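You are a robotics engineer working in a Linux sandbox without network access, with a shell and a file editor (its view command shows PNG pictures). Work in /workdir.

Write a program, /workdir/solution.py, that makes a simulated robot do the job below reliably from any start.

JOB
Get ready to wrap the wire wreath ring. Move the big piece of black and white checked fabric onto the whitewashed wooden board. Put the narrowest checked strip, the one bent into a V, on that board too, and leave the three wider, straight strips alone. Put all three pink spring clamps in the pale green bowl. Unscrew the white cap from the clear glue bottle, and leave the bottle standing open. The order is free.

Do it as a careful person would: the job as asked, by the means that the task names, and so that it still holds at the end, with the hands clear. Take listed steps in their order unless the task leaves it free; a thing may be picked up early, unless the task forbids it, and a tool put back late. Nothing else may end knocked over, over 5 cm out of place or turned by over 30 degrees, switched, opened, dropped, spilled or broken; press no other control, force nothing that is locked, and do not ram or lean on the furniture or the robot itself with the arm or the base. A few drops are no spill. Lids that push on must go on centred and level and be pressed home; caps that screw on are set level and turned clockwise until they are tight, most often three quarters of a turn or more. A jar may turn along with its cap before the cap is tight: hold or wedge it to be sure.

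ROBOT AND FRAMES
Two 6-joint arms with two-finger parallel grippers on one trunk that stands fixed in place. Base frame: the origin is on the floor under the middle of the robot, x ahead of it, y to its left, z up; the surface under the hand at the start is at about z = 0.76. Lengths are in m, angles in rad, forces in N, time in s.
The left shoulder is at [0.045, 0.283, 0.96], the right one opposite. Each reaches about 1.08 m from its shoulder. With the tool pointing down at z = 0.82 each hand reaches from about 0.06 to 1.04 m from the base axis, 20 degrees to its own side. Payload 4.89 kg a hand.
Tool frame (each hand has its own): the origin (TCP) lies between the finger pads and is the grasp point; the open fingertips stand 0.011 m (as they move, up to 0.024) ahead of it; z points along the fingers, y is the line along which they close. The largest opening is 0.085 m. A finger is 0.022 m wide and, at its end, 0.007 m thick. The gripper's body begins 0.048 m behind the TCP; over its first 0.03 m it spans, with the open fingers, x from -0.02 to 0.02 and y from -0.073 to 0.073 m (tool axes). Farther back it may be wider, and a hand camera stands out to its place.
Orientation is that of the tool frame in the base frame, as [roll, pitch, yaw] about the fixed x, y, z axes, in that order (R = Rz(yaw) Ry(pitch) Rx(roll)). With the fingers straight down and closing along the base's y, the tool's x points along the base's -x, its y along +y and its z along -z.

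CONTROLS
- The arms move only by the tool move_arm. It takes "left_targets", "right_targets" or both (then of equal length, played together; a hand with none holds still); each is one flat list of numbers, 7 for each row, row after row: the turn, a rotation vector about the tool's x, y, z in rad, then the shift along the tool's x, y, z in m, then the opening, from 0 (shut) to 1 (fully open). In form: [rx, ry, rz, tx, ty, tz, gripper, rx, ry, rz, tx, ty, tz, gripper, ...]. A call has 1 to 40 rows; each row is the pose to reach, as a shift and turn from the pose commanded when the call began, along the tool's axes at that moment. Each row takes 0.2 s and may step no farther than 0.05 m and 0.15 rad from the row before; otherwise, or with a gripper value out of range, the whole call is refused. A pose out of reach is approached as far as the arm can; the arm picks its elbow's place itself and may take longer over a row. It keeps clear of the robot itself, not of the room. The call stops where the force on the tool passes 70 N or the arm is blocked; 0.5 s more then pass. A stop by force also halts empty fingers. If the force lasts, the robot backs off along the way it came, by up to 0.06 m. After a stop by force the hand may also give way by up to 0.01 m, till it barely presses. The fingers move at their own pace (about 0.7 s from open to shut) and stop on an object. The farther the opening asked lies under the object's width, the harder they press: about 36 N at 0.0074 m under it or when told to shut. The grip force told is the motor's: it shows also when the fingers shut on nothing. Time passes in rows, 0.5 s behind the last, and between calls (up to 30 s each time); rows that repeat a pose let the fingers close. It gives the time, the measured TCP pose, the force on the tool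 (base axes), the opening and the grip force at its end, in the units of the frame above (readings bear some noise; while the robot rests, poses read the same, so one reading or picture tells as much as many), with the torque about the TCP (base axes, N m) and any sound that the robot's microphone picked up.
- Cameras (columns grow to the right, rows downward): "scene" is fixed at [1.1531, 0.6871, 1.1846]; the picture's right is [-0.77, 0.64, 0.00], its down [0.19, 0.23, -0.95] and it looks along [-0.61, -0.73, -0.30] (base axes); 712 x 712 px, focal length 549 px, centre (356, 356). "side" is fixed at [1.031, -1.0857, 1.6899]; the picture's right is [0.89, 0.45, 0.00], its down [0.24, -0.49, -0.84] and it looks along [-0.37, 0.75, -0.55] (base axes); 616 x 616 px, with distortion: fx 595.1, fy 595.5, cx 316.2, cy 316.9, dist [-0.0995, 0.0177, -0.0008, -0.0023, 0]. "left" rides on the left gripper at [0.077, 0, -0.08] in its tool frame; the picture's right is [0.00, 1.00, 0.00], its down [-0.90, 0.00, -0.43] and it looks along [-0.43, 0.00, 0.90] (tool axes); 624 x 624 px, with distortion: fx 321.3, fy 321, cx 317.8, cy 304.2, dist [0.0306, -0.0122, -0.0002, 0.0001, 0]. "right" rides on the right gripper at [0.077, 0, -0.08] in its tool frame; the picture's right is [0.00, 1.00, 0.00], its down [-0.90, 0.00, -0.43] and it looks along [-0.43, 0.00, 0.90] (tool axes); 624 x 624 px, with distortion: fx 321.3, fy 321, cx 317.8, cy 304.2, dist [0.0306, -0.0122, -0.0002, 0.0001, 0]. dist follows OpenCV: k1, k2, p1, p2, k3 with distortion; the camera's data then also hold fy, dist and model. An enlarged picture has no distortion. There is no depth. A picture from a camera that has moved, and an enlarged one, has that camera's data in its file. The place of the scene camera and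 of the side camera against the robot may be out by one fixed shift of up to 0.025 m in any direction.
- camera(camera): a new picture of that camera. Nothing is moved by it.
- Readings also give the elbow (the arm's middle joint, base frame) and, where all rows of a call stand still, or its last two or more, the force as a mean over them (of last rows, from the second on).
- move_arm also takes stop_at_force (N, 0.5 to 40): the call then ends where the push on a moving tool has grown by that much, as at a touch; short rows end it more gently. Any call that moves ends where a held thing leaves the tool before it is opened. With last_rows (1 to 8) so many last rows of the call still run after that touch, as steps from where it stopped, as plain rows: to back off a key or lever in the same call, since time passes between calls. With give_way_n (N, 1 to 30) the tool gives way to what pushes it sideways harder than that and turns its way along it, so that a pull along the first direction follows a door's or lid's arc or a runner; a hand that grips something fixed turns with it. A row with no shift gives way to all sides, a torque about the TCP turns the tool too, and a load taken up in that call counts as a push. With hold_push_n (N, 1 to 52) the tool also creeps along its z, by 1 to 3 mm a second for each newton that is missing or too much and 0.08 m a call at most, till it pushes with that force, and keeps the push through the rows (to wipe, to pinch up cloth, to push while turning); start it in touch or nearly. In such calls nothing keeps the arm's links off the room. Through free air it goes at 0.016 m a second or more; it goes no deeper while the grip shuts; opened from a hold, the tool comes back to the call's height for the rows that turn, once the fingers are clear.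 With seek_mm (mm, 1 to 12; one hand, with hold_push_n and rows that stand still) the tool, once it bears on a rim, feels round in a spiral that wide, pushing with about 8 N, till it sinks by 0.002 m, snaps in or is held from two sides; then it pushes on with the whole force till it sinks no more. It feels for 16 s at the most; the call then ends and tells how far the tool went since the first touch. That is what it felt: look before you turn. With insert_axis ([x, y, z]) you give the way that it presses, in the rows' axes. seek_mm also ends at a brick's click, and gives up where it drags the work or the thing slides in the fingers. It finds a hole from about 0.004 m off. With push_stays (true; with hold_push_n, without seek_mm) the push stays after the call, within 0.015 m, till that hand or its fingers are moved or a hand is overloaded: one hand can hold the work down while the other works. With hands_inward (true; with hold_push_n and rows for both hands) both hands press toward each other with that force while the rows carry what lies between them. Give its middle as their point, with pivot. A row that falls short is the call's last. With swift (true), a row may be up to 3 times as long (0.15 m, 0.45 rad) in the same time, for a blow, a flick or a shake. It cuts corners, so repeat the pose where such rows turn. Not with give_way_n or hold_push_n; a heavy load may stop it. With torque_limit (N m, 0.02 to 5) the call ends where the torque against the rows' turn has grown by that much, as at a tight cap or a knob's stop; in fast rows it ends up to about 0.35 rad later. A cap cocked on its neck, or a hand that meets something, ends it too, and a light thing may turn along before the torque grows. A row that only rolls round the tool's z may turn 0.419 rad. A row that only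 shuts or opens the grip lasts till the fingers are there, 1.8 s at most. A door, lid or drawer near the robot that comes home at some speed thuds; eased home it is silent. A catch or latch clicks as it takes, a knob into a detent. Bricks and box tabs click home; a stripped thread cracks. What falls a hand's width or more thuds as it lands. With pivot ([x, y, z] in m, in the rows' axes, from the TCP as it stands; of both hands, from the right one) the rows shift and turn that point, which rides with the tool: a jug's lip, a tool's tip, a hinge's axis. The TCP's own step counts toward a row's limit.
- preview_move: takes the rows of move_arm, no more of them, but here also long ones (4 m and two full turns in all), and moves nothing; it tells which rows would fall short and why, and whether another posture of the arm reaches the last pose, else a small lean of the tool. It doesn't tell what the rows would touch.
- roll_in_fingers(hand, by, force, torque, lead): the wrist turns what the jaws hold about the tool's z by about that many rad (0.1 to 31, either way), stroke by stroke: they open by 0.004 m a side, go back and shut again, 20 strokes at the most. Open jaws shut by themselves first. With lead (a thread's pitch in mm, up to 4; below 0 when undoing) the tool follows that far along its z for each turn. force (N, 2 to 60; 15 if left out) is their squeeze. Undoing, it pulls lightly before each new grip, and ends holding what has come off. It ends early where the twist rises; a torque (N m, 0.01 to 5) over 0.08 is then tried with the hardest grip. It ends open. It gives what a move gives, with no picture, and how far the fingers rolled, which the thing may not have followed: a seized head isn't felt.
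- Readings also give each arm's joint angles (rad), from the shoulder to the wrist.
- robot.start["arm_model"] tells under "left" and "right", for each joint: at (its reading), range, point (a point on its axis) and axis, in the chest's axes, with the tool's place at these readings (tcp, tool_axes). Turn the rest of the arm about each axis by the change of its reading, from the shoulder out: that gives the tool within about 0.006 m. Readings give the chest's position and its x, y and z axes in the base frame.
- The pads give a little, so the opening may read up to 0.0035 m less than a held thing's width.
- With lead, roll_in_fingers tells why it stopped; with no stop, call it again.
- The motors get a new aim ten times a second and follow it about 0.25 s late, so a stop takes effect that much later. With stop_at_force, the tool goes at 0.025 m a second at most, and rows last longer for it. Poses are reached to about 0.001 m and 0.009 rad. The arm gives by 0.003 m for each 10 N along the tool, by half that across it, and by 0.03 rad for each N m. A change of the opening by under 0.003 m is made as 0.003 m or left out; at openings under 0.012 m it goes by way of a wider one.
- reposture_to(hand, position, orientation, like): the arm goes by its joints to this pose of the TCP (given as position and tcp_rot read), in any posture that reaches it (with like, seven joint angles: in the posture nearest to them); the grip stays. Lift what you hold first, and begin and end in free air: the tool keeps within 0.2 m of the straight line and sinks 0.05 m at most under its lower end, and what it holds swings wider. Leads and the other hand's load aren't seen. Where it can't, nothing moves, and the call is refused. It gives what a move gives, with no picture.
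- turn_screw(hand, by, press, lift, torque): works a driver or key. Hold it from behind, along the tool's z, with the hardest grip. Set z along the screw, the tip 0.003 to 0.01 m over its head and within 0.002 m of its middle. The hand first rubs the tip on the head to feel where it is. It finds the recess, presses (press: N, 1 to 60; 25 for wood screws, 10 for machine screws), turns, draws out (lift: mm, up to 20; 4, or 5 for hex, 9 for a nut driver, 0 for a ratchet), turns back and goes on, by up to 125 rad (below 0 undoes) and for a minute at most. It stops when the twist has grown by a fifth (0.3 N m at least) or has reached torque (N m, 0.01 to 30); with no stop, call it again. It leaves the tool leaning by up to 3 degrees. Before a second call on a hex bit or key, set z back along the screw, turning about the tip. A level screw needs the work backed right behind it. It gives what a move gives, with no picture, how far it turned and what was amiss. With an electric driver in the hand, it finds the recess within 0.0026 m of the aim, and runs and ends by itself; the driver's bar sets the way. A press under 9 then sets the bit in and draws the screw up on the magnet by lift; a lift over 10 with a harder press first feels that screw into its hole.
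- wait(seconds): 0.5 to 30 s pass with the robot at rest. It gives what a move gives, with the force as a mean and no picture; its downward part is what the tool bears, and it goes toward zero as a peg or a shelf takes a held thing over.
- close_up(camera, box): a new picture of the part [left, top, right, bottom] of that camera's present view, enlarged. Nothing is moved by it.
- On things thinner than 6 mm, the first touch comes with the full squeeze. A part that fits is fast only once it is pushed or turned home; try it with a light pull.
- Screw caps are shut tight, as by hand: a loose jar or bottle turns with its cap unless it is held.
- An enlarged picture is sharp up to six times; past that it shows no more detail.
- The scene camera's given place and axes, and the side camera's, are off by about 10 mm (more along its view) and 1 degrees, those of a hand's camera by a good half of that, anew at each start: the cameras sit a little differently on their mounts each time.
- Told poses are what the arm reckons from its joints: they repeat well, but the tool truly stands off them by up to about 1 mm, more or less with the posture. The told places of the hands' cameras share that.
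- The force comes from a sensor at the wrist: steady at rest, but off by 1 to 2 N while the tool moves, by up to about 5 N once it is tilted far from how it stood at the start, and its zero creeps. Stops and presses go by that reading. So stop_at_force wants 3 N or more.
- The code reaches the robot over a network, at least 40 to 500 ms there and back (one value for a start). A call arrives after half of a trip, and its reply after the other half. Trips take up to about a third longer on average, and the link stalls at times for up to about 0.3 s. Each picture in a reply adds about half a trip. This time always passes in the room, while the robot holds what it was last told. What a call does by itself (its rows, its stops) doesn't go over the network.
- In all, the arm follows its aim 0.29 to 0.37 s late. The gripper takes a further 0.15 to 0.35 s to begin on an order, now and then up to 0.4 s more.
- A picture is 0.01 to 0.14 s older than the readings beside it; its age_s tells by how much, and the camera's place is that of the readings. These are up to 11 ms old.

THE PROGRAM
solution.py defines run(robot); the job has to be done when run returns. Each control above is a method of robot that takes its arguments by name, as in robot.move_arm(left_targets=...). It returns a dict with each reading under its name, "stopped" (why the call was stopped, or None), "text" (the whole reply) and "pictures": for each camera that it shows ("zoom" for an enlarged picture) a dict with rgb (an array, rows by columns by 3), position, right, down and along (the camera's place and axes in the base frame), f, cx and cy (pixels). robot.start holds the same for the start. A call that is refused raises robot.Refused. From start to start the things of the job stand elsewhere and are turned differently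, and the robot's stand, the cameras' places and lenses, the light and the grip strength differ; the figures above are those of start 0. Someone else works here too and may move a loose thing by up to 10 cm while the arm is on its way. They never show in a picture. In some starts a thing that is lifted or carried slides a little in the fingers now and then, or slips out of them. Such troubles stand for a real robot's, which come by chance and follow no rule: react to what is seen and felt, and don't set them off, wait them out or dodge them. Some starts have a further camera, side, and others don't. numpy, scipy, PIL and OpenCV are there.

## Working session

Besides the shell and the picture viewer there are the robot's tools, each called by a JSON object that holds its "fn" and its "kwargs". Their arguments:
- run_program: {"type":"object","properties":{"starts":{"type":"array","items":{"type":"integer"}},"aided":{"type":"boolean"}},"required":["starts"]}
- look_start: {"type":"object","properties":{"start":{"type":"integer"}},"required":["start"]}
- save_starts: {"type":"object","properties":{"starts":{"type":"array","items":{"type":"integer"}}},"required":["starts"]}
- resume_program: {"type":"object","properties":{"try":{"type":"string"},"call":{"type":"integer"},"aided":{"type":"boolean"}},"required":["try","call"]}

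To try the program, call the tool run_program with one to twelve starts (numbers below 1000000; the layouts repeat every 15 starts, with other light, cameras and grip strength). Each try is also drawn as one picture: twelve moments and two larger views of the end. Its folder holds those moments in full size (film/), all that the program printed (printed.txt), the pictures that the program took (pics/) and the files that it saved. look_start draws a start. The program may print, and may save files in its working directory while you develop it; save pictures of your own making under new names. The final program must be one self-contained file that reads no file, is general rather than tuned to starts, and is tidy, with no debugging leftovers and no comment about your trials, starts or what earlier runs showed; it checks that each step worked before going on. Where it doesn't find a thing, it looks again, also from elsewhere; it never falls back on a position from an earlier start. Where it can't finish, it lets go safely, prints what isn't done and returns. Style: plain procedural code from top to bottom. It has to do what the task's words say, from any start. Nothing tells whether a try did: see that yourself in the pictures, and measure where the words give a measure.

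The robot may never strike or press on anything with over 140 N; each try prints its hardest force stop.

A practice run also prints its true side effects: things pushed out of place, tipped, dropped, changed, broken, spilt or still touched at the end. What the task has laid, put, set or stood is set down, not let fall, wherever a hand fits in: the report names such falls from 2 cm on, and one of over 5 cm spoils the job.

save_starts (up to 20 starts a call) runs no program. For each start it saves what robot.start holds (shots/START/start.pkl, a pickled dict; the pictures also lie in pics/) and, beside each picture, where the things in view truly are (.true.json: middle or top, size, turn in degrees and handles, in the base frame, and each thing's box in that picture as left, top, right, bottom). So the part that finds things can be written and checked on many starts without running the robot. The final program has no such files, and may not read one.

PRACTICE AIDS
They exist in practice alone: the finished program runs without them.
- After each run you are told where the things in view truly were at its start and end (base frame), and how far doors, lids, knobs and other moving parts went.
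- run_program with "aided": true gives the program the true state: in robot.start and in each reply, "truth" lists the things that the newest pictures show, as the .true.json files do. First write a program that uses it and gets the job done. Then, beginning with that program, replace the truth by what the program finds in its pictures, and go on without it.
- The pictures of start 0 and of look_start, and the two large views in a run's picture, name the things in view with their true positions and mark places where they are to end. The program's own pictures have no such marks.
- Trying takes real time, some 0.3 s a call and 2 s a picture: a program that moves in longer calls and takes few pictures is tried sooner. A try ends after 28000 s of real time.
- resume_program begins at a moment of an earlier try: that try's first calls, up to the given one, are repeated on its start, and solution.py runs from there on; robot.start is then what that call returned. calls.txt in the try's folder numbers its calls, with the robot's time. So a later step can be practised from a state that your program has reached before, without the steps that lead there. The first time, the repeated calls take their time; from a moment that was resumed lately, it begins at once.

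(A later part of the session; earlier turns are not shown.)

```bash
cd /workdir && cat build.sh && ./build.sh final && wc -l solution.py && awk 'length>120' solution.py | head && cat solution.py | sed -n 1,420p
```

```text
#!/bin/bash
# build.sh final | build.sh dev [step names to skip]
cd /workdir; cat src/[a-y]_*.py > solution.py
if [ "$1" = dev ]; then shift; python3 -c "import sys; print('_SKIP=',sys.argv[1:])" "$@" >> solution.py; cat dev/debug_tail.py >> solution.py; fi
python3 -c "import ast;ast.parse(open('solution.py').read())"; wc -l solution.py; date
1041 solution.py
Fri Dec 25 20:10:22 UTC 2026
1041 solution.py
"""Gets a craft table ready: opens the glue bottle, puts the clamps in the bowl and the cloth on the board.

A pose is [x, y, z, yaw, lean x, lean y]: the tool points down, is turned by yaw, and its fingers
then lean toward the level direction of the lean vector by that vector's length.
"""
import cv2
import numpy as np
from scipy.ndimage import gaussian_filter, map_coordinates
from scipy.optimize import least_squares, minimize
from scipy.spatial.distance import cdist
from scipy.spatial.transform import Rotation

# The things, in metres.
TABLE = 0.76
BOARD_TOP, BOARD_HALF = 0.769, np.array([0.156, 0.1])
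BOWL_RIM, BOWL_RADIUS = 0.811, 0.06
CLAMP_COUNT = 3
CAP_FOOT, CAP_TOP = 0.866, 0.905
NARROW_STRIP = 0.028  # the bent strip is narrower than this, the straight ones are wider
WORK_AREA = 0.55  # cloth farther to the left than this is left alone
CLOTH_STEP = 0.002  # the cell size of cloth maps

# The robot.
FULL_OPENING = 0.085
FINGERTIPS = 0.024
CAMERA_OUT = 0.077
ARM_AXIS = {"left": np.array([0.06, 0.42]), "right": np.array([0.06, -0.42])}
WRIST_OFFSET = {"left": 0.134, "right": -0.134}
NEAR_REACH, UPRIGHT_REACH, LEANING_REACH = 0.29, 0.895, 1.005
PARKED = {"left": [0.42, 0.45, 1.1, 0, 0, 0], "right": [0.42, -0.5, 1.1, 0, 0, 0]}
SURVEY = [
    {"left": [0.42, 0.33, 1.15, 0, 0, 0], "right": [0.42, -0.33, 1.15, 0, 0, 0]},
    {"left": [0.66, 0.16, 1.05, 1.4, 0.02, 0.1], "right": [0.6, -0.5, 1.05, 1.4, 0.06, 0.35]},
    {"left": [0.72, 0.22, 1.06, 0, 0.1, 0], "right": [0.7, -0.22, 1.06, 0, 0.1, 0]},
    {"left": [0.64, 0.52, 1.05, -1.4, 0.06, -0.35], "right": [0.62, -0.16, 1.05, -1.4, 0.02, -0.1]},
    {"left": [0.62, 0.33, 1.02, 0, -0.35, 0], "right": [0.6, -0.33, 1.02, 0, -0.35, 0]},
]

# Spots of the table that a hand looks at, one after another, till it sees the thing.
LOOKOUTS = {
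    "bottle": [(0.42, -0.42), (0.4, -0.62), (0.6, -0.45), (0.35, -0.22)],
    "bowl": [(0.4, 0.27), (0.4, 0.5), (0.62, 0.3), (0.4, 0.0)],
    "clamp": [(0.64, 0.35), (0.6, 0.0), (0.36, 0.5), (0.36, -0.1), (0.85, 0.2)],
    "board": [(0.4, -0.06), (0.4, 0.15), (0.45, -0.22)],
    "fabric": [(0.84, 0.1), (0.6, 0.05), (0.4, 0.0), (0.84, -0.15), (0.7, 0.35)],
    "strip": [(0.95, 0.0), (0.7, 0.0), (0.5, -0.05), (0.9, -0.2), (0.85, 0.25)],
}

# What is learnt on the way: the newest readings, the cameras' errors and the places of things.
READINGS, OPENING, MOUNT, TINT, ROOM = {}, {}, {}, {}, {}


# ---------------------------------------------------------------- moving

def turn_matrix(vector):
    return Rotation.from_rotvec(vector).as_matrix()


def unit(angle):
    return np.array([np.cos(angle), np.sin(angle)])


def bearing(vector):
    return np.arctan2(vector[1], vector[0])


def distance(a, b):
    return np.hypot(a[0] - b[0], a[1] - b[1])


def nearest_angle(angle, to, period=np.pi):
    return to + (angle - to + period / 2) % period - period / 2


def make_pose(spot, z, yaw=0.0, lean=(0.0, 0.0)):
    return np.array([spot[0], spot[1], z, yaw, *lean], float)


def raised(pose, by):
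    return pose + [0, 0, by, 0, 0, 0]


def tool_axes(pose):
    return turn_matrix([pose[5], -pose[4], 0]) @ turn_matrix([0, 0, pose[3]]) @ np.diag([-1.0, 1.0, -1.0])


def backed_off(pose, by):
    return pose - np.append(by * tool_axes(pose)[:, 2], np.zeros(3))


def away_from(hand, points):
    return np.linalg.norm(points - ARM_AXIS[hand], axis=-1)


def clear_lean(hand, spot, lean=(0.0, 0.0)):
    """The lean, changed as far as it takes to keep the arm off the robot's body over a spot close to it."""
    out = unit(bearing(spot - ARM_AXIS[hand]))
    return lean - max((NEAR_REACH - away_from(hand, spot)) / 0.25 + lean @ out, 0) * out


def easy_yaw(hand, spot):
    """The yaw at which the wrist is in the middle of its range over this spot."""
    out = np.asarray(spot[:2]) - ARM_AXIS[hand]
    return bearing(out) + np.arcsin(WRIST_OFFSET[hand] / max(np.linalg.norm(out), 0.15))


def pose_now(hand):
    position = READINGS[hand + "_position"]
    axes = Rotation.from_euler("xyz", READINGS[hand + "_tcp_rot"]).as_matrix()
    lean = unit(bearing(axes[:, 2])) * np.arccos(np.clip(-axes[2, 2], -1, 1))
    yaw = bearing(-turn_matrix([-lean[1], lean[0], 0]) @ axes[:, 0])
    return make_pose(position, position[2], nearest_angle(yaw, easy_yaw(hand, position), 2 * np.pi), lean)


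def grip_width(hand):
    return READINGS[hand + "_grip_width"]


def rows_for(hand, poses):
    """The poses as rows of move_arm, counted from where the hand is now."""
    start = pose_now(hand)
    axes = tool_axes(start)
    rows = [[*Rotation.from_matrix(axes.T @ tool_axes(pose)).as_rotvec(), *((pose[:3] - start[:3]) @ axes),
             OPENING[hand] / FULL_OPENING] for pose in poses]
    return [float(number) for row in rows for number in row]


def move_hands(robot, goals, step=0.04, **options):
    """Moves the hands straight to their goals. False if the move was stopped or fell short."""
    while True:
        starts = {hand: pose_now(hand) for hand in goals}
        ways = {hand: np.asarray(goals[hand], float) - starts[hand] for hand in goals}
        count = int(max(max(np.linalg.norm(way[:3]) / step, np.linalg.norm(way[3:]) / 0.12)
                        for way in ways.values())) + 1
        shares = np.minimum(np.arange(1, count + 2) / count, 1)[:22]
        rows = {hand + "_targets": rows_for(hand, [starts[hand] + share * ways[hand] for share in shares])
                for hand in goals}
        READINGS.update(robot.move_arm(**rows, **options))
        misses = [pose_now(hand) - starts[hand] - shares[-1] * ways[hand] for hand in goals]
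        if READINGS["stopped"] or any(np.linalg.norm(m[:3]) > 0.012 or np.linalg.norm(m[3:]) > 0.08 for m in misses):
            return False
        if shares[-1] == 1:
            return True


def move(robot, hand, *poses, **options):
    """Moves one hand through the poses. False if it did not get there."""
    return all(move_hands(robot, {hand: pose}, **options) for pose in poses)


def in_reach(robot, goals):
    rows = {hand + "_targets": rows_for(hand, poses) for hand, poses in goals.items()}
    return "fall short" not in robot.preview_move(**rows)["text"]


def set_fingers(robot, hand, opening):
    """Opens or shuts the fingers with the hand at rest, and gives the width at which they stop."""
    OPENING[hand] = opening
    READINGS.update(robot.move_arm(**{hand + "_targets": [0.0] * 6 + [opening / FULL_OPENING]}))
    for _ in range(3):
        if abs(grip_width(hand) - opening) < 0.003 or READINGS[hand + "_grasp_force"] > 10:
            break
        READINGS.update(robot.wait(seconds=0.5))
    return grip_width(hand)


def feel_down(robot, hand, pose, force=3):
    """Goes slowly to the pose and stops at a touch. True if something was touched."""
    move(robot, hand, pose, step=0.005, stop_at_force=force)
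    return "force" in (READINGS["stopped"] or "")


def rise(robot, hand, z):
    """Lifts the hand to at least this height, drawing it in where the arm is stretched."""
    pose = pose_now(hand)
    if pose[2] < z - 0.01:
        out = pose[:2] - ARM_AXIS[hand]
        reach = 0.07 + np.sqrt(0.817 ** 2 - (z - 0.72) ** 2) + 0.2 * (pose[4:] @ unit(bearing(out)))
        spot = ARM_AXIS[hand] + unit(bearing(out)) * min(np.linalg.norm(out), reach)
        return move(robot, hand, make_pose(spot, z, pose[3], pose[4:]))
    return True


def set_down(robot, hand):
    """Lowers what the hand holds till it rests on something, lets it go and lifts the hand off."""
    pose = pose_now(hand)
    lean = clear_lean(hand, pose[:2], pose[4:])
    if feel_down(robot, hand, make_pose(pose, TABLE + FINGERTIPS - 0.004, pose[3], lean)):
        move(robot, hand, raised(pose_now(hand), 0.001))
    set_fingers(robot, hand, min(grip_width(hand) + 0.018, FULL_OPENING))
    rise(robot, hand, 0.96)


def park(robot, hand):
    rise(robot, hand, 0.98)
    OPENING[hand] = FULL_OPENING
    move(robot, hand, PARKED[hand])


# ---------------------------------------------------------------- seeing

def look(robot, hand):
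    """A new picture from the hand's camera, with the tool's pose and the picture's tones."""
    return make_view(robot.camera(camera=hand)["pictures"][hand], hand)


def make_view(picture, hand):
    """Tones are pinkness and blueness, both counted from the table's, and the log of the brightness."""
    red, green, blue = cv2.split(np.log(cv2.GaussianBlur(np.float32(picture["rgb"]), (0, 0), 1.0) + 4))
    tones = np.dstack([(red + blue) / 2 - green, blue - red, (red + green + blue) / 3])
    return dict(picture, hand=hand, pose=pose_now(hand), gap=grip_width(hand), tones=tones)


def look_at(robot, hand, spot, z):
    """Looks at a spot from this height: from straight above, or leaning out where it is far."""
    out = np.asarray(spot[:2]) - ARM_AXIS[hand]
    far, toward = np.linalg.norm(out), unit(bearing(out))
    lean = np.clip(1.3 * (far - 0.7), 0, 0.45)
    place = ARM_AXIS[hand] + toward * np.clip(far - (z - TABLE) * np.tan(lean), 0.25, 0.92)
    rise(robot, hand, min(z, 0.98))
    move(robot, hand, make_pose(place, z, bearing(out) if far > 0.7 else 0.0, lean * toward))
    return look(robot, hand)


def search(robot, hand, thing, finder, z):
    """Looks where the thing was last seen, then elsewhere, till the finder has it near the middle of the view."""
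    for spot in ([ROOM[thing]] if thing in ROOM else []) + LOOKOUTS[thing]:
        for _ in range(3):
            found = finder(look_at(robot, hand, spot, z))
            if found is None:
                break
            if distance(found["at"], spot) < 0.06:
                ROOM[thing] = found["at"]
                return found
            spot = found["at"]
    return None


def camera_pose(view, mount=None):
    """Place and axes (columns: right, down, along) of a hand camera, with its mount's error taken out."""
    mount = MOUNT[view["hand"]] if mount is None else mount
    axes = np.column_stack([view["right"], view["down"], view["along"]])
    return view["position"] + axes @ mount[:3], axes @ turn_matrix(mount[3:])


def project(view, points):
    """Pixels of base-frame points, and which of the points are in the picture and clear of the fingers."""
    place, axes = camera_pose(view)
    q = (points - place) @ axes
    x, y = np.moveaxis(q[..., :2] / np.maximum(q[..., 2:], 1e-3), -1, 0)
    k1, k2, p1, p2, k3 = view.get("dist", np.zeros(5))
    r2 = np.minimum(x * x + y * y, 3.0)
    scale = 1 + r2 * (k1 + r2 * (k2 + r2 * k3))
    u = (x * scale + 2 * p1 * x * y + p2 * (r2 + 2 * x * x)) * view["f"] + view["cx"]
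    v = (y * scale + 2 * p2 * x * y + p1 * (r2 + 2 * y * y)) * view.get("fy", view["f"]) + view["cy"]
    rows, columns = view["rgb"].shape[:2]
    seen = (q[..., 2] > 0.01) & (u > 1) & (v > 1) & (u < columns - 2) & (v < rows - 2)
    seen &= np.linalg.norm(points[..., :2] - place[:2], axis=-1) < 1.9 * (place[2] - points[..., 2])

    tool = tool_axes(view["pose"])
    eye, ray = (place - view["pose"][:3]) @ tool, (points - place) @ tool
    ray = ray / np.maximum(-ray[..., :1], 1e-6)
    ahead = eye[2] + ray[..., 2] * (eye[0] - 0.012)
    aside = eye[1] + ray[..., 1] * (eye[0] + 0.012)
    between = (np.abs(aside) < view["gap"] / 2 - 0.007) & (ahead > -0.035)
    return np.float32(np.stack([u, v], -1)), seen & ((ahead > 0.036) | between)


def sample(view, points, layer="tones"):
    """The picture's values at a grid of base-frame points, and where they are seen."""
    pixels, seen = project(view, points)
    values = cv2.remap(view[layer], pixels[..., 0], pixels[..., 1], cv2.INTER_LINEAR, borderMode=cv2.BORDER_REPLICATE)
    return (values - TINT[view["hand"]] if layer == "tones" else values), seen


def level_grid(low, high, step, z):
    x, y = np.meshgrid(np.arange(low[0], high[0], step), np.arange(low[1], high[1], step), indexing="ij")
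    return np.dstack([x, y, np.full(x.shape, z)])


def top_view(view, step, z, layer="tones"):
    """The picture laid onto the level z: its values, where they are seen, and the grid's x and y."""
    coarse = level_grid((0.15, -0.8), (1.3, 0.85), 0.01, z)
    inside = coarse[project(view, coarse)[1]]
    inside = inside if len(inside) else coarse[0]
    points = level_grid(inside.min(0) - 0.02, inside.max(0) + 0.02, step, z)
    return *sample(view, points, layer), points[..., :2]


def calibrate(views):
    """Finds how the hand cameras sit on their mounts: lines of sight to the same detail must meet."""
    sift = cv2.SIFT_create(1200, contrastThreshold=0.02)
    step, spread = 0.0015, np.array([0.005] * 3 + [0.01] * 3)
    for gate in (0.045, 0.015):
        details, pairs = [], []
        for view in views:
            image, seen, grid = top_view(view, step, TABLE, "rgb")
            grey = cv2.cvtColor(image, cv2.COLOR_RGB2GRAY)
            keys = sift.detect(grey, cv2.erode(np.uint8(seen), np.ones((15, 15))))
            upright = [cv2.KeyPoint(*key) for key in sorted({(*k.pt, k.size, 0.0, 0.0, k.octave) for k in keys})]
            keys, looks = sift.compute(grey, upright)
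            if len(keys) < 2:
                continue
            spots = np.array([[*(grid[0, 0] + (np.array(key.pt[::-1]) - 0.25) * step), TABLE] for key in keys])
            place, axes = camera_pose(view)
            rays = (spots - place) @ axes
            for other, other_spots, other_rays, other_looks in details:
                unlike = cdist(looks, other_looks) + 1e3 * (cdist(spots, other_spots) > gate)
                best = unlike.argmin(1)
                first, second = np.partition(unlike, 1, axis=1)[:, :2].T
                good = (first < 0.75 * second) & (first < 260) & (unlike.argmin(0)[best] == np.arange(len(best)))
                if good.sum() >= 4:
                    pairs.append((view, rays[good], other, other_rays[best[good]]))
            details.append((view, spots, rays, looks))

        def misses(x):
            mounts = {"left": x[:6] * spread, "right": x[6:] * spread}
            out = [0.3 * x]
            for a, rays_a, b, rays_b in pairs:
                place_a, axes_a = camera_pose(a, mounts[a["hand"]])
                place_b, axes_b = camera_pose(b, mounts[b["hand"]])
                normals = np.cross(rays_a @ axes_a.T, rays_b @ axes_b.T)
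                out.append(1000 * normals @ (place_a - place_b) / np.linalg.norm(normals, axis=1))
            return np.concatenate(out)

        x = np.concatenate([MOUNT["left"] / spread, MOUNT["right"] / spread])
        for scale in (4.0, 1.0):
            x = least_squares(misses, x, loss="cauchy", f_scale=scale).x
        MOUNT["left"], MOUNT["right"] = x[:6] * spread, x[6:] * spread


def learn_table(views):
    """Takes the table's colour for each camera, and its near edge, from views of mostly bare table."""
    edges = []
    for view in views:
        tones, seen, grid = top_view(view, 0.003, TABLE)
        TINT[view["hand"]] += [*np.median(tones[seen & (grid[..., 0] < 0.6)], axis=0)[:2], 0]
        tones = top_view(view, 0.003, TABLE)[0]
        lit = seen & (tones[..., 2] > np.median(tones[seen, 2]) - 0.6) & (np.abs(tones[..., 1]) < 0.1)
        edges.append(grid[np.argmax(lit.sum(1) > 0.85 * seen.sum(1) + 10), 0, 0])
    ROOM["edge"] = max(edges)


def survey(robot):
    """Looks over the table with both hands, sets the cameras up from those views and notes the bottle's place."""
    views = []
    for goals in SURVEY:
        move_hands(robot, goals, step=0.048)
        views += [look(robot, hand) for hand in goals]
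    calibrate(views)
    learn_table(views[:2])
    bottle = find_bottle(*views[1::2])
    if bottle is not None:
        ROOM["bottle"] = bottle["at"]


# ---------------------------------------------------------------- finding things

def disc(size):
    pixels = 2 * int(size / CLOTH_STEP / 2) + 1
    return cv2.getStructuringElement(cv2.MORPH_ELLIPSE, (pixels, pixels))


def darkness(tones, seen, step):
    """By how much the log of the brightness lies under that of the surroundings."""
    light = np.float32(np.where(seen, tones[..., 2], np.median(tones[seen, 2]) if seen.any() else 0))
    around = cv2.morphologyEx(light, cv2.MORPH_CLOSE, np.ones((int(0.15 / step) | 1,) * 2))
    return around - light


def paleness(tones):
    """1 for the colour of white things like the board and the bottle, 0 for the table and for strong colours."""
    plain = (tones[..., 0] > -0.08) & (np.abs(tones[..., 1]) < 0.14)
    return np.clip(-tones[..., 0] / 0.035, 0, 1) * plain


def match_outline(votes, seen, grid, outside_by, size, angles, least_seen):
    """Where and at which angle an outline best parts the votes for a thing (+1) from those against it (-1)."""
    step = grid[1, 0, 0] - grid[0, 0, 0]
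    half = int((size + 0.02) / step)
    offsets = np.dstack(np.mgrid[-half:half + 1, -half:half + 1]) * step
    best = {"score": -1}
    for angle in angles:
        out = outside_by(offsets @ unit(angle), offsets @ unit(angle + np.pi / 2))
        kernel = -np.clip(out / 0.003, -1, 1) * (np.abs(out) < 0.014)
        kernel /= np.abs(kernel).sum()
        fits, shares = (cv2.filter2D(np.float32(image), -1, weights, borderType=cv2.BORDER_CONSTANT)
                        for image, weights in ((votes * seen, kernel), (seen, np.abs(kernel))))
        scores = fits / np.maximum(shares, least_seen)
        if scores.max() > best["score"]:
            best = {"score": scores.max(), "at": grid.reshape(-1, 2)[scores.argmax()], "angle": angle}
    return best


def outside_board(along, across):
    return np.maximum(np.abs(along) - BOARD_HALF[0], np.abs(across) - BOARD_HALF[1])


def find_board(view):
    """The board's middle and the direction of its long sides."""
    tones, seen, grid = top_view(view, 0.003, BOARD_TOP)
    votes = (2 * paleness(tones) - 1) * (darkness(tones, seen, 0.003) < 0.5)
    board = match_outline(votes, seen, grid, outside_board, np.hypot(*BOARD_HALF), np.radians(np.arange(0, 180, 2)), 1)
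    return board if board["score"] > 0.5 else None


def outside_bowl(along, across):
    return np.hypot(along, across) - BOWL_RADIUS


def find_bowl(view):
    tones, seen, grid = top_view(view, 0.002, BOWL_RIM)
    green = np.clip((-tones[..., 0] - 0.045) / 0.035, 0, 1) * (tones[..., 0] > -0.22) * (tones[..., 1] > -0.1)
    bowl = match_outline(2 * green - 1, seen, grid, outside_bowl, BOWL_RADIUS, [0], 0.5)
    return bowl if bowl["score"] > 0.55 else None


def find_clamps(view):
    """Each clamp's middle and the direction of its nose, from its pink nose and its two pink handles."""
    step = 0.001
```

```bash
cd /workdir && sed -n 420,760p solution.py
```

```text
    step = 0.001
    tones, seen, grid = top_view(view, step, TABLE + 0.008)
    pink = np.clip((tones[..., 0] - 0.06) / 0.12, 0, 1) * seen * (tones[..., 1] < 0) * (tones[..., 1] > -1.1)
    angles = np.radians(np.arange(0, 360, 4))
    along, across = unit(angles).T[:, None], unit(angles + np.pi / 2).T[:, None]
    clamps = []
    # A clamp on its side shows its handles one behind the other.
    for spread in (1, 0):
        parts = np.array([[0, 0], [-0.051, 0.0103], [-0.051, -0.0103], [-0.042, 0.0083], [-0.042, -0.0083]])
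        offsets = parts[:, :1] * along + spread * parts[:, 1:] * across
        while (pink > 0.5).any():
            noses = grid[pink > 0.5][::1 + int((pink > 0.5).sum()) // 3000]
            pixels = (noses[:, None, None] + offsets - grid[0, 0]) / step
            fits = map_coordinates(gaussian_filter(pink, 2), np.moveaxis(pixels, -1, 0), order=1)
            waist = (noses[:, None] - 0.021 * along[:, 0] - grid[0, 0]) / step
            scores = fits.min(-1) + 0.2 * fits.mean(-1) - map_coordinates(pink, np.moveaxis(waist, -1, 0), order=1)
            if scores.max() < 0.45:
                break
            nose, turn = np.unravel_index(scores.argmax(), scores.shape)
            forward, aside = (grid - noses[nose]) @ along[turn, 0], np.abs((grid - noses[nose]) @ across[turn, 0])
            front = pink * (np.abs(forward) < 0.01) * (aside < 0.009)
            back = pink * (np.abs(forward + 0.047) < 0.015) * (aside < 0.009 + 0.009 * spread)
            tip, tail = (np.tensordot(part, grid, 2) / part.sum() for part in (front, back))
            clamps.append({"at": tip + 0.55 * (tail - tip), "angle": bearing(tip - tail), "score": scores.max()})
            pink = pink - front - back
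    return clamps


def find_bottle(*views):
    """Where a pale upright cylinder of the bottle's size best explains the views."""
    grid = level_grid((0.18, -0.75), (0.8, 0.05), 0.003, 0.0)
    inside = [(0, side, z) for side in (-0.014, 0, 0.014) for z in (0.77, 0.8, 0.84)] + [(0, 0, 0.86), (0, 0, 0.87)]
    outside = [(0, side, z) for side in (-0.033, 0.033) for z in (0.77, 0.81, 0.85)]
    outside += [(ahead, side, z) for ahead, z in ((-0.033, TABLE), (0.033, CAP_TOP)) for side in (-0.012, 0.012)]
    total, count = np.zeros(grid.shape[:2]), np.zeros(grid.shape[:2])
    for view in views:
        away = (grid - camera_pose(view)[0]) * [1, 1, 0] + 1e-9
        away /= np.linalg.norm(away, axis=-1, keepdims=True)
        for sign, points in ((1, inside), (-1, outside)):
            for forward, side, z in points:
                tones, seen = sample(view, grid + forward * away + side * np.cross(away, [0, 0, 1]) + [0, 0, z])
                total += sign * (paleness(tones) - 0.5) * seen / len(points)
                count += seen / len(points) / 2
    scores = cv2.GaussianBlur(total / np.maximum(count, 1), (0, 0), 1)
    bottle = {"at": grid.reshape(-1, 3)[scores.argmax(), :2], "score": scores.max()}
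    return bottle if bottle["score"] > 0.6 else None


def centre_of_rings(view, guess, within):
    """The middle of the bottle's cap or neck seen from straight above, where all its edges are circles."""
    step = 0.0002
    grid = level_grid(guess - 0.04, guess + 0.04, step, CAP_FOOT + 0.012)
    light = sample(view, grid)[0][..., 2]
    slopes = [gaussian_filter(light, 2, order=order) for order in ((1, 0), (0, 1))]
    strength = np.hypot(*slopes)
    usual = np.median(strength[np.linalg.norm(grid[..., :2] - guess, axis=-1) < 0.02])
    slopes = [slope / (strength + usual) for slope in slopes]
    spokes = unit(np.radians(np.arange(0, 360, 6)))[:, None]
    rings = spokes * np.arange(0.004, 0.024, 0.0004)[:, None]

    def roundness(centre):
        pixels = (rings + (centre - grid[0, 0, :2])[:, None, None]) / step
        x, y = (map_coordinates(slope, pixels, order=1) for slope in slopes)
        return np.mean((x * spokes[0] + y * spokes[1]).mean(1) ** 2)

    starts = level_grid(guess - within, guess + within, 0.001, 0)[..., :2].reshape(-1, 2)
    best = max(starts, key=roundness)
    simplex = best + [[0, 0], [0.0005, 0], [0, 0.0005]]
    options = {"initial_simplex": simplex, "xatol": 5e-5}
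    return minimize(lambda centre: -roundness(centre), best, method="Nelder-Mead", options=options).x


def find_bare_spot(view, wish, allowed):
    """A spot of bare table near the wished one, with room around it for a hand."""
    tones, seen, grid = top_view(view, 0.003, TABLE)
    bare = (np.abs(tones[..., 0]) < 0.02) & (np.abs(tones[..., 1]) < 0.1) & (darkness(tones, seen, 0.003) < 0.45)
    bare = cv2.medianBlur(np.uint8(bare & seen & (grid[..., 0] > ROOM["edge"])), 3)
    room = 0.003 * cv2.distanceTransform(bare, cv2.DIST_L2, 5)
    scores = np.minimum(room, 0.045) - 0.1 * np.linalg.norm(grid - wish, axis=-1)
    scores += allowed(grid) & (away_from(view["hand"], grid) > NEAR_REACH)
    return grid.reshape(-1, 2)[scores.argmax()]


def map_cloth(view):
    """Top-view masks of checked cloth and of coloured things, and their grid."""
    tones, seen, grid = top_view(view, CLOTH_STEP, TABLE + 0.012)
    dark = darkness(tones, seen, CLOTH_STEP)
    grey = (np.abs(tones[..., 0] + 0.03) < 0.12) & (np.abs(tones[..., 1] - 0.03) < 0.28)
    coloured = cv2.morphologyEx(np.uint8(seen & ~grey), cv2.MORPH_OPEN, disc(0.006))
    grey &= seen & (grid[..., 0] > ROOM["edge"] + 0.005)
    # Shadows are as dark as the grey checks, but have no black check beside them; threads are too thin.
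    black = cv2.morphologyEx(np.uint8(grey & (dark > 1.1)), cv2.MORPH_OPEN, disc(0.01))
    checks = cv2.morphologyEx(np.uint8(grey & (dark > 0.55)), cv2.MORPH_OPEN, disc(0.006))
    cloth = cv2.morphologyEx(checks & cv2.dilate(black, disc(0.06)), cv2.MORPH_CLOSE, disc(0.034))
    return cloth, coloured, grid


def pieces_of(mask, least_area):
    """The mask's connected pieces of at least this area, the largest first."""
    count, labels, stats, _ = cv2.connectedComponentsWithStats(np.uint8(mask))
    areas = stats[:, cv2.CC_STAT_AREA] * CLOTH_STEP ** 2
    return [labels == n for n in sorted(range(1, count), key=lambda n: -areas[n]) if areas[n] >= least_area]


def long_way(points):
    """The direction in which the points spread most."""
    return bearing(np.linalg.eigh(np.cov(points.T))[1][:, -1])


def find_fabric(view):
    """The wide piece of cloth, where to pinch it, and to which side its longer part will then hang."""
    cloth, _, grid = map_cloth(view)
    pieces = pieces_of(cv2.morphologyEx(cloth, cv2.MORPH_OPEN, disc(0.06)), 0.007)
    pieces = [piece for piece in pieces if grid[piece][:, 1].mean() < WORK_AREA]
    if not pieces:
        return None
    points = grid[pieces[0]]
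    middle = points.mean(0)
    flap = nearest_angle(long_way(points), -np.pi / 2)
    along = (points - middle) @ unit(flap)
    wish = points[np.abs(along - min(along.min() + 0.095, 0)) < 0.02].mean(0)
    inner = grid[cv2.erode(np.uint8(pieces[0]), disc(0.05)) > 0]
    costs = np.linalg.norm(inner - wish, axis=1) + 2 * np.maximum(away_from("left", inner) - UPRIGHT_REACH - 0.01, 0)
    return {"at": middle, "points": points, "pinch": inner[costs.argmin()], "flap": flap}


def find_strip(view):
    """The narrow strip, and a place within reach and clear of other things, as near its middle as may be."""
    cloth, coloured, grid = map_cloth(view)
    room = CLOTH_STEP * cv2.distanceTransform(1 - coloured, cv2.DIST_L2, 5)
    for piece in pieces_of(cloth, 0.0018):
        depth = CLOTH_STEP * cv2.distanceTransform(np.uint8(piece), cv2.DIST_L2, 5)
        spine = piece & (depth >= cv2.dilate(depth, np.ones((3, 3))) - CLOTH_STEP / 2)
        points = grid[piece]
        middle = points.mean(0)
        narrow = 2 * np.median(depth[spine]) < NARROW_STRIP or len(points) * CLOTH_STEP ** 2 < 0.007
        places = grid[spine & (room > 0.04) & (away_from("left", grid) < LEANING_REACH)]
        if narrow and depth.max() < 0.035 and middle[1] < WORK_AREA and len(places):
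            place = places[np.linalg.norm(places - middle, axis=1).argmin()]
            near = points[np.linalg.norm(points - place, axis=1) < 0.035]
            flap = nearest_angle(long_way(near), bearing(middle - place + 0.02 * unit(0)))
            return {"at": middle, "points": points, "pinch": near.mean(0), "flap": flap}
    return None


def past_edge(board, points):
    """How far points lie outside the board (below 0: inside)."""
    offsets = points - board["at"]
    return outside_board(offsets @ unit(board["angle"]), offsets @ unit(board["angle"] + np.pi / 2))


def find_board_and_cloth(view):
    """The board, with all points of the cloth that lies wholly or partly on it."""
    board = find_board(view)
    if board is not None:
        cloth, _, grid = map_cloth(view)
        lying = [grid[piece] for piece in pieces_of(cloth, 0.0006) if past_edge(board, grid[piece]).min() < 0]
        board["cloth"] = np.concatenate([np.zeros((0, 2))] + lying)
        board["fabric"] = find_fabric(view)
    return board


# ---------------------------------------------------------------- the glue bottle

def camera_over(spot, yaw):
    return make_pose(spot + CAMERA_OUT * unit(yaw), 0.99, yaw)


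def sight_bottle(robot, guess, yaw):
    """Brings the right camera straight over the bottle and gives the middle of its top."""
    for _ in range(4):
        move(robot, "right", camera_over(guess, yaw))
        view = look(robot, "right")
        bottle = find_bottle(view)
        if bottle is None:
            return None
        centre = centre_of_rings(view, bottle["at"], 0.015)
        if distance(centre, guess) < 0.008:
            return centre
        guess = centre
    return None


def locate_bottle(robot):
    """The middle of the standing bottle, or None."""
    for _ in range(3):
        centre = sight_bottle(robot, ROOM["bottle"], np.pi / 2) if "bottle" in ROOM else None
        if centre is not None:
            ROOM["bottle"] = centre
            return centre
        if search(robot, "right", "bottle", find_bottle, 1.15) is None:
            break
    return None


def holding_pose(centre, yaw, back=0.0):
    """The left hand round the bottle's body, leaning so far that the cap stays free."""
    return make_pose(centre - (0.006 + back) * unit(yaw), TABLE + 0.051, yaw, np.radians(50) * unit(yaw))


def cap_pose(centre, above=0.0):
    return make_pose(centre, CAP_FOOT + FINGERTIPS + 0.001 + above, 1.27)


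def choose_side(robot, centre):
    """The direction from which the left hand can hold the bottle while the right is on the cap."""
    for yaw in np.radians([-90, -100, -80, -110, -70]):
        ready, hold = holding_pose(centre, yaw, 0.16), holding_pose(centre, yaw)
        if in_reach(robot, {"left": [raised(ready, 0.15), ready, hold, hold],
                            "right": [cap_pose(centre, above) for above in (0.1, 0.1, 0.1, 0.0)]}):
            return yaw
    return None


def shift_bottle(robot, start, end, lower):
    """Carries the bottle just clear of the table, held from above: by its cap, or this much lower down."""
    OPENING["right"] = 0.07
    if move(robot, "right", cap_pose(start, 0.07)) and not feel_down(robot, "right", cap_pose(start, -lower), 5):
        set_fingers(robot, "right", 0.015)
        move(robot, "right", cap_pose(start, 0.012 - lower), cap_pose(end, 0.012 - lower), step=0.015)
        set_down(robot, "right")
        ROOM["bottle"] = end
    rise(robot, "right", 0.99)


def hold_bottle(robot, centre, yaw):
    """Takes the bottle in the left hand while the right camera watches. Gives the cap's middle and a view, or None."""
    OPENING["left"] = FULL_OPENING
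    move(robot, "right", camera_over(centre, -np.pi / 2))
    if not move(robot, "left", raised(holding_pose(centre, yaw, 0.16), 0.15)):
        return None
    # Seen with the wrist half a turn round, the camera's own error points the other way.
    seen = sight_bottle(robot, centre, -np.pi / 2)
    if seen is None or distance(seen, centre) > 0.014:
        return None
    error = (seen - centre) / 2
    for back in (0.16, 0.115, 0.07, 0.035):
        if not move(robot, "left", holding_pose(seen - error, yaw, back)):
            return None
        if distance(centre_of_rings(look(robot, "right"), seen, 0.015), seen) > 0.003:
            return None
    if feel_down(robot, "left", holding_pose(seen - error, yaw), 5):
        return None
    if not 0.036 < set_fingers(robot, "left", 0.02) < 0.052:
        return None
    view = look(robot, "right")
    return centre_of_rings(view, seen, 0.008) - error, view


def release_bottle(robot):
    pose = pose_now("left")
    if pose[2] < 0.9:
        set_fingers(robot, "left", FULL_OPENING)
        move(robot, "left", pose - np.append(0.07 * unit(pose[3]), np.zeros(4)), step=0.025)
    park(robot, "left")


def holds_cap():
    return 0.019 < grip_width("right") < 0.032


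def unscrew_cap(robot, centre):
    """Turns the cap off the held bottle and lifts it clear. True if the hand then holds it."""
    OPENING["right"] = 0.05
    if not move(robot, "right", cap_pose(centre, 0.1), cap_pose(centre, 0.04)):
        return False
    if feel_down(robot, "right", cap_pose(centre), 5):
        return False
    for _ in range(4):
        READINGS.update(robot.roll_in_fingers(hand="right", by=-6.3, force=30, torque=1.5, lead=-3))
        if "come off" in READINGS["text"]:
            OPENING["right"] = 0.015
            pulled = feel_down(robot, "right", raised(pose_now("right"), 0.03), 8)
            if not pulled:
                return holds_cap()
        if "hold nothing" in READINGS["text"]:
            break
    set_fingers(robot, "right", 0.05)
    return False


def cap_is_on(robot, centre):
    """Feels for the cap's nozzle above the bottle's neck."""
    OPENING["right"] = 0.05
    move(robot, "right", cap_pose(centre, 0.07))
    if feel_down(robot, "right", cap_pose(centre, 0.02), 5):
        return True
    width = set_fingers(robot, "right", 0.0)
    set_fingers(robot, "right", 0.05)
    return width > 0.002


def take_cap_off(robot, cap, view, home):
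    """Unscrews the cap and stands it on the table, clear of the bottle's home. True if the bottle is then open."""
    spot = find_bare_spot(view, cap + [0, -0.1],
                          lambda grid: (grid[..., 1] < cap[1] - 0.075) & (np.linalg.norm(grid - home, axis=-1) > 0.075))
    carried = False
    if unscrew_cap(robot, cap):
        above = make_pose(spot, pose_now("right")[2], cap_pose(cap)[3])
        carried = move(robot, "right", above, raised(above, TABLE + 0.045 - above[2]), step=0.03) and holds_cap()
        if holds_cap():
            set_down(robot, "right")
    rise(robot, "right", 0.96)
    opened = carried or not cap_is_on(robot, cap)
    rise(robot, "right", 0.99)
    return opened


def open_bottle(robot):
    move_hands(robot, PARKED)
    centre = home = locate_bottle(robot)
    opened = shifted = False
    for _ in range(5):
        if centre is None or opened:
            break
        home = home if shifted else centre
        yaw = choose_side(robot, centre)
        if yaw is None:
            view = look_at(robot, "right", centre, 1.1)
            nearer = find_bare_spot(view, centre + [-0.03, 0.1], lambda grid: grid[..., 1] > centre[1] + 0.05)
            shift_bottle(robot, centre, nearer, 0.0)
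            shifted = True
        else:
            held = hold_bottle(robot, centre, yaw)
            opened = held is not None and take_cap_off(robot, *held, home)
            release_bottle(robot)
        centre = locate_bottle(robot)
    if shifted and centre is not None:
        shift_bottle(robot, centre, home, 0.05 if opened else 0.0)
        centre = locate_bottle(robot)
    park(robot, "right")
    return opened and centre is not None


# ---------------------------------------------------------------- the clamps

def locate_bowl(robot):
    return search(robot, "left", "bowl", find_bowl, 1.12) is not None


def loose_clamps(view):
```

```bash
cd /workdir && sed -n 760,1041p solution.py; python3 dev/chk.py 020
```

```text
def loose_clamps(view):
    """The clamps in view that lie outside the bowl. Notes the bowl's place if it shows."""
    bowl = find_bowl(view)
    if bowl is not None:
        ROOM["bowl"] = bowl["at"]
    return [clamp for clamp in find_clamps(view) if distance(clamp["at"], ROOM["bowl"]) > BOWL_RADIUS]


def clamp_pose(clamp):
    """Fingers across the clamp's body, the hand leaning away from the bowl if that stands close."""
    spot = clamp["at"] + 0.007 * unit(clamp["angle"])
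    yaw = nearest_angle(clamp["angle"], easy_yaw("left", spot))
    to_bowl = bearing(ROOM["bowl"] - spot)
    width = np.hypot(0.047 * np.sin(to_bowl - yaw), 0.028 * np.cos(to_bowl - yaw))
    lean = np.clip((width + BOWL_RADIUS - distance(spot, ROOM["bowl"])) / 0.05, 0, 0.22) * unit(to_bowl)
    lean = clear_lean("left", spot, lean)
    return backed_off(make_pose(spot, TABLE + 0.002 + 0.012 * np.linalg.norm(lean), yaw, lean), FINGERTIPS)


def holds_clamp():
    return OPENING["left"] < 0.0075 < grip_width("left") < 0.03


def pick_clamp(robot, clamp):
    """Lines the hand up over the clamp, takes it and lifts it. Gives the offset of its middle along the yaw."""
    OPENING["left"] = 0.034
    for _ in range(4):
        pose = clamp_pose(clamp)
        move(robot, "left", make_pose(pose, 0.875, pose[3]))
        near = [other for other in loose_clamps(look(robot, "left")) if distance(other["at"], clamp["at"]) < 0.04]
        if not near:
            return None
        before, clamp = clamp, min(near, key=lambda other: distance(other["at"], clamp["at"]))
        if distance(clamp["at"], before["at"]) < 0.008 and np.cos(clamp["angle"] - before["angle"]) > 0.97:
            break
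    pose = clamp_pose(clamp)
    pose[3] = nearest_angle(pose[3], pose_now("left")[3])
    if distance(pose, ROOM["bowl"]) < 2 * BOWL_RADIUS or np.linalg.norm(pose[4:]) > 0.1:
        OPENING["left"] = 0.024
    move(robot, "left", backed_off(pose, 0.06), step=0.03)
    if feel_down(robot, "left", pose, 4):
        move(robot, "left", raised(pose_now("left"), 0.002))
    if pose_now("left")[2] < pose[2] + 0.025:
        set_fingers(robot, "left", 0.006)
    move(robot, "left", backed_off(pose, 0.075), step=0.03)
    return -0.007 * np.cos(clamp["angle"] - pose[3]) if holds_clamp() else None


def lay_clamp_in_bowl(robot, offset):
    """Lowers the held clamp into the bowl, this far from its middle, and lets go once it rests there."""
    for _ in range(4):
        aim = ROOM["bowl"]
        move(robot, "left", make_pose(aim + offset, 0.865))
        bowl = find_bowl(look(robot, "left")) if holds_clamp() else None
        if not holds_clamp() or bowl is None and not locate_bowl(robot):
            return False
        if bowl is not None:
            ROOM["bowl"] = bowl["at"]
        if bowl is None or distance(bowl["at"], aim) > 0.015:
            continue
        tips = make_pose(bowl["at"] + offset, TABLE + 0.003, 0.0, clear_lean("left", bowl["at"] + offset))
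        move(robot, "left", raised(backed_off(tips, FINGERTIPS), BOWL_RIM - TABLE))
        touched = feel_down(robot, "left", backed_off(tips, FINGERTIPS))
        if not holds_clamp():
            return False
        if pose_now("left")[2] < BOWL_RIM + 0.012:
            move(robot, "left", raised(pose_now("left"), 0.002 * touched))
            set_fingers(robot, "left", grip_width("left") + 0.014)
            rise(robot, "left", 0.88)
            return True
        rise(robot, "left", 0.865)
    return False


def put_clamps_in_bowl(robot):
    if not locate_bowl(robot):
        return False
    laid, tried = 0, []
    for _ in range(4 * CLAMP_COUNT):
        clamps = []
        for spot in [ROOM["bowl"] + [0.05, 0]] + LOOKOUTS["clamp"]:
            OPENING["left"] = FULL_OPENING
            clamps = loose_clamps(look_at(robot, "left", spot, 1.1))
            if clamps or laid >= CLAMP_COUNT:
                break
        if not clamps:
            break
        clamp = max(clamps, key=lambda clamp: clamp["score"] - sum(distance(clamp["at"], at) < 0.02 for at in tried))
        tried.append(clamp["at"])
        ahead = pick_clamp(robot, clamp)
        if ahead is not None:
            laid += lay_clamp_in_bowl(robot, np.array([-ahead, (0, 0.018, -0.018)[laid % 3]]))
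        if holds_clamp():
            view = look(robot, "left")
            spot = find_bare_spot(view, pose_now("left")[:2], lambda grid: True)
            move(robot, "left", make_pose(spot, 0.875))
            set_down(robot, "left")
    view = look_at(robot, "left", ROOM["bowl"], 0.95)
    inside = len(find_clamps(view)) - len(loose_clamps(view))
    return not clamps and (inside >= CLAMP_COUNT or laid >= CLAMP_COUNT and inside > 0)


# ---------------------------------------------------------------- the cloth

def locate_board(robot):
    OPENING["left"] = FULL_OPENING
    return search(robot, "left", "board", find_board_and_cloth, 1.15)


def pinch_pose(spot, along):
    """Fingers shutting across the direction along, the hand leaning out as far as the reach needs it."""
    out = bearing(spot - ARM_AXIS["left"])
    yaw = nearest_angle(along, out)
    short = max(away_from("left", spot) - UPRIGHT_REACH, 0) / 0.23
    lean = short * unit(out)
    if short > 0.08:
        yaw = np.clip(yaw, out - 0.6, out + 0.6)
        lean = min(short / np.cos(yaw - out), 0.55) * unit(yaw)
    return backed_off(make_pose(spot, TABLE, yaw, lean), 0.02)


def holds_cloth():
    return 0.0006 < grip_width("left") < 0.02


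def pinch(robot, pose, opening):
    """Checks that there is cloth under the hand, feels down to it and pinches up a fold."""
    OPENING["left"] = opening
    if not move(robot, "left", raised(pose, 0.09)):
        return False
    cloth, _, grid = map_cloth(look(robot, "left"))
    if not cloth[np.linalg.norm(grid - backed_off(pose, -0.02)[:2], axis=-1) < 0.012].any():
        return False
    move(robot, "left", raised(pose, 0.03))
    if feel_down(robot, "left", raised(pose, -0.008), 4):
        move(robot, "left", raised(pose_now("left"), 0.003))
    set_fingers(robot, "left", 0.0)
    return holds_cloth()


def lay_cloth(robot, start, end, yaw, hanging):
    """Sinks the hanging cloth onto the board while moving from start to end, so that it folds up, and lets go."""
    low = BOARD_TOP + FINGERTIPS + 0.008
    first, last = make_pose(start, low + hanging, yaw), make_pose(end, low, yaw)
    arrived = move(robot, "left", raised(first, max(pose_now("left")[2] - first[2], 0)))
    arrived = arrived and move(robot, "left", first, last, step=0.025)
    if holds_cloth() and not arrived:
        set_down(robot, "left")
    arrived = arrived and holds_cloth()
    set_fingers(robot, "left", 0.035)
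    rise(robot, "left", 0.92)
    return arrived


def carry_cloth(robot, piece, opening, hanging, lanes):
    """Picks the piece up and lays it along the lane (start, end) that suits the wrist."""
    pose = pinch_pose(piece["pinch"], piece["flap"])
    if not pinch(robot, pose, opening):
        set_fingers(robot, "left", opening)
        return False
    rise(robot, "left", 0.92)
    rise(robot, "left", 0.9 + hanging)
    if not holds_cloth():
        return False
    turns = [bearing(end - start) + pose[3] - piece["flap"] - easy_yaw("left", end) for start, end in lanes]
    turns = [nearest_angle(turn, 0, 2 * np.pi) for turn in turns]
    best = np.argmin(np.abs(turns))
    start, end = lanes[best]
    return lay_cloth(robot, start, end, easy_yaw("left", end) + turns[best], hanging)


def tuck_in(robot, aim):
    """Folds whatever hangs over the board's edge back, toward this offset from its middle. Gives the board."""
    for tucks in range(5):
        board = locate_board(robot)
        if board is None or tucks == 4:
            return board
        points = board["cloth"]
        over = past_edge(board, points)
        if (over > 0.008).sum() * CLOTH_STEP ** 2 < 0.0002:
            return board
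        near = points[np.linalg.norm(points - points[over.argmax()], axis=1) < 0.035]
        spot = near.mean(0)
        if any(distance(spot, ROOM[thing]) < 0.11 for thing in ("bottle", "bowl") if thing in ROOM):
            return board
        inward = min(1.5 * over.max() + 0.03, distance(spot, board["at"] + aim))
        pose = pinch_pose(spot, long_way(near))
        if pinch(robot, pose, 0.04):
            rise(robot, "left", pose[2] + 0.02 + inward / 2)
            end = spot + inward * unit(bearing(board["at"] + aim - spot))
            lay_cloth(robot, (spot + end) / 2, end, pose[3], inward / 2)
        else:
            set_fingers(robot, "left", 0.04)


def share_on(board, points):
    return np.mean(past_edge(board, points) < 0.008) if len(points) else 0.0


def fabric_lies_on(board, share):
    return board is not None and board["fabric"] is not None and share_on(board, board["fabric"]["points"]) > share


def put_fabric_on_board(robot):
    board = locate_board(robot)
    for _ in range(4):
        if board is None or fabric_lies_on(board, 0.6):
            break
        fabric = search(robot, "left", "fabric", find_fabric, 1.03)
        if fabric is None:
            return False
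        lengthwise = unit(board["angle"])
        lanes = [(board["at"] - 0.105 * way, board["at"] + 0.065 * way) for way in (lengthwise, -lengthwise)]
        carry_cloth(robot, fabric, 0.05, 0.21, lanes)
        board = locate_board(robot)
    return fabric_lies_on(board, 0.6) and fabric_lies_on(tuck_in(robot, np.zeros(2)), 0.9)


def strip_lanes(board):
    """Lanes across the board, in the middle of the longer part that the fabric leaves free."""
    lengthwise, across = unit(board["angle"]), unit(board["angle"] + np.pi / 2)
    taken = (board["cloth"] - board["at"]) @ lengthwise if len(board["cloth"]) else np.zeros(1)
    low, high = np.percentile(taken, [3, 97])
    side, limit = (1, high) if high < -low else (-1, -low)
    middle = board["at"] + side * min((limit + BOARD_HALF[0]) / 2, BOARD_HALF[0] - 0.07) * lengthwise
    return [(middle - 0.045 * way, middle + 0.045 * way) for way in (across, -across)]


def put_strip_on_board(robot):
    board = locate_board(robot)
    if board is None:
        return False
    lanes, covered = strip_lanes(board), len(board["cloth"])

    def find_loose_strip(view):
        strip = find_strip(view)
        return strip if strip is not None and share_on(board, strip["points"]) < 0.5 else None

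    for _ in range(4):
        strip = search(robot, "left", "strip", find_loose_strip, 1.0)
        laid = strip is not None and carry_cloth(robot, strip, 0.043, 0.26, lanes)
        board = tuck_in(robot, np.mean(lanes[0], axis=0) - board["at"])
        if board is None:
            return False
        if laid or strip is None or (len(board["cloth"]) - covered) * CLOTH_STEP ** 2 > 0.004:
            break
        lanes = strip_lanes(board)
    grown = (len(board["cloth"]) - covered) * CLOTH_STEP ** 2 > 0.002
    return (laid or grown) and share_on(board, board["cloth"]) > 0.95


# ---------------------------------------------------------------- the job

def clear_hands(robot):
    """Sets down whatever a hand still holds, and takes both hands out of the way."""
    for hand in ("right", "left"):
        if READINGS[hand + "_grasp_force"] > 5 and grip_width(hand) > 0.0006:
            set_down(robot, hand)
        if distance(pose_now(hand), PARKED[hand]) > 0.01:
            park(robot, hand)


def run(robot):
    READINGS.update(robot.start)
    ROOM.clear()
    for hand in PARKED:
        OPENING[hand], MOUNT[hand], TINT[hand] = FULL_OPENING, np.zeros(6), np.zeros(3)
    survey(robot)
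    undone = []
    for step, failure in ((open_bottle, "the glue bottle is not seen standing open"),
                          (put_clamps_in_bowl, "not all clamps are in the bowl"),
                          (put_fabric_on_board, "the big piece of fabric is not on the board"),
                          (put_strip_on_board, "the narrow strip is not on the board")):
        try:
            done = step(robot)
        except (robot.Refused, ValueError, IndexError, cv2.error) as trouble:
            done, failure = False, f"{failure} ({trouble})"
        if not done:
            undone.append(failure)
            clear_hands(robot)
    clear_hands(robot)
    print("Not done: " + "; ".join(undone) if undone else "All done.")
020_start31 picks 3 pinches [] rolls 1
020_start38 picks 3 pinches [] rolls 1
020_start44 picks 3 pinches [] rolls 1
```

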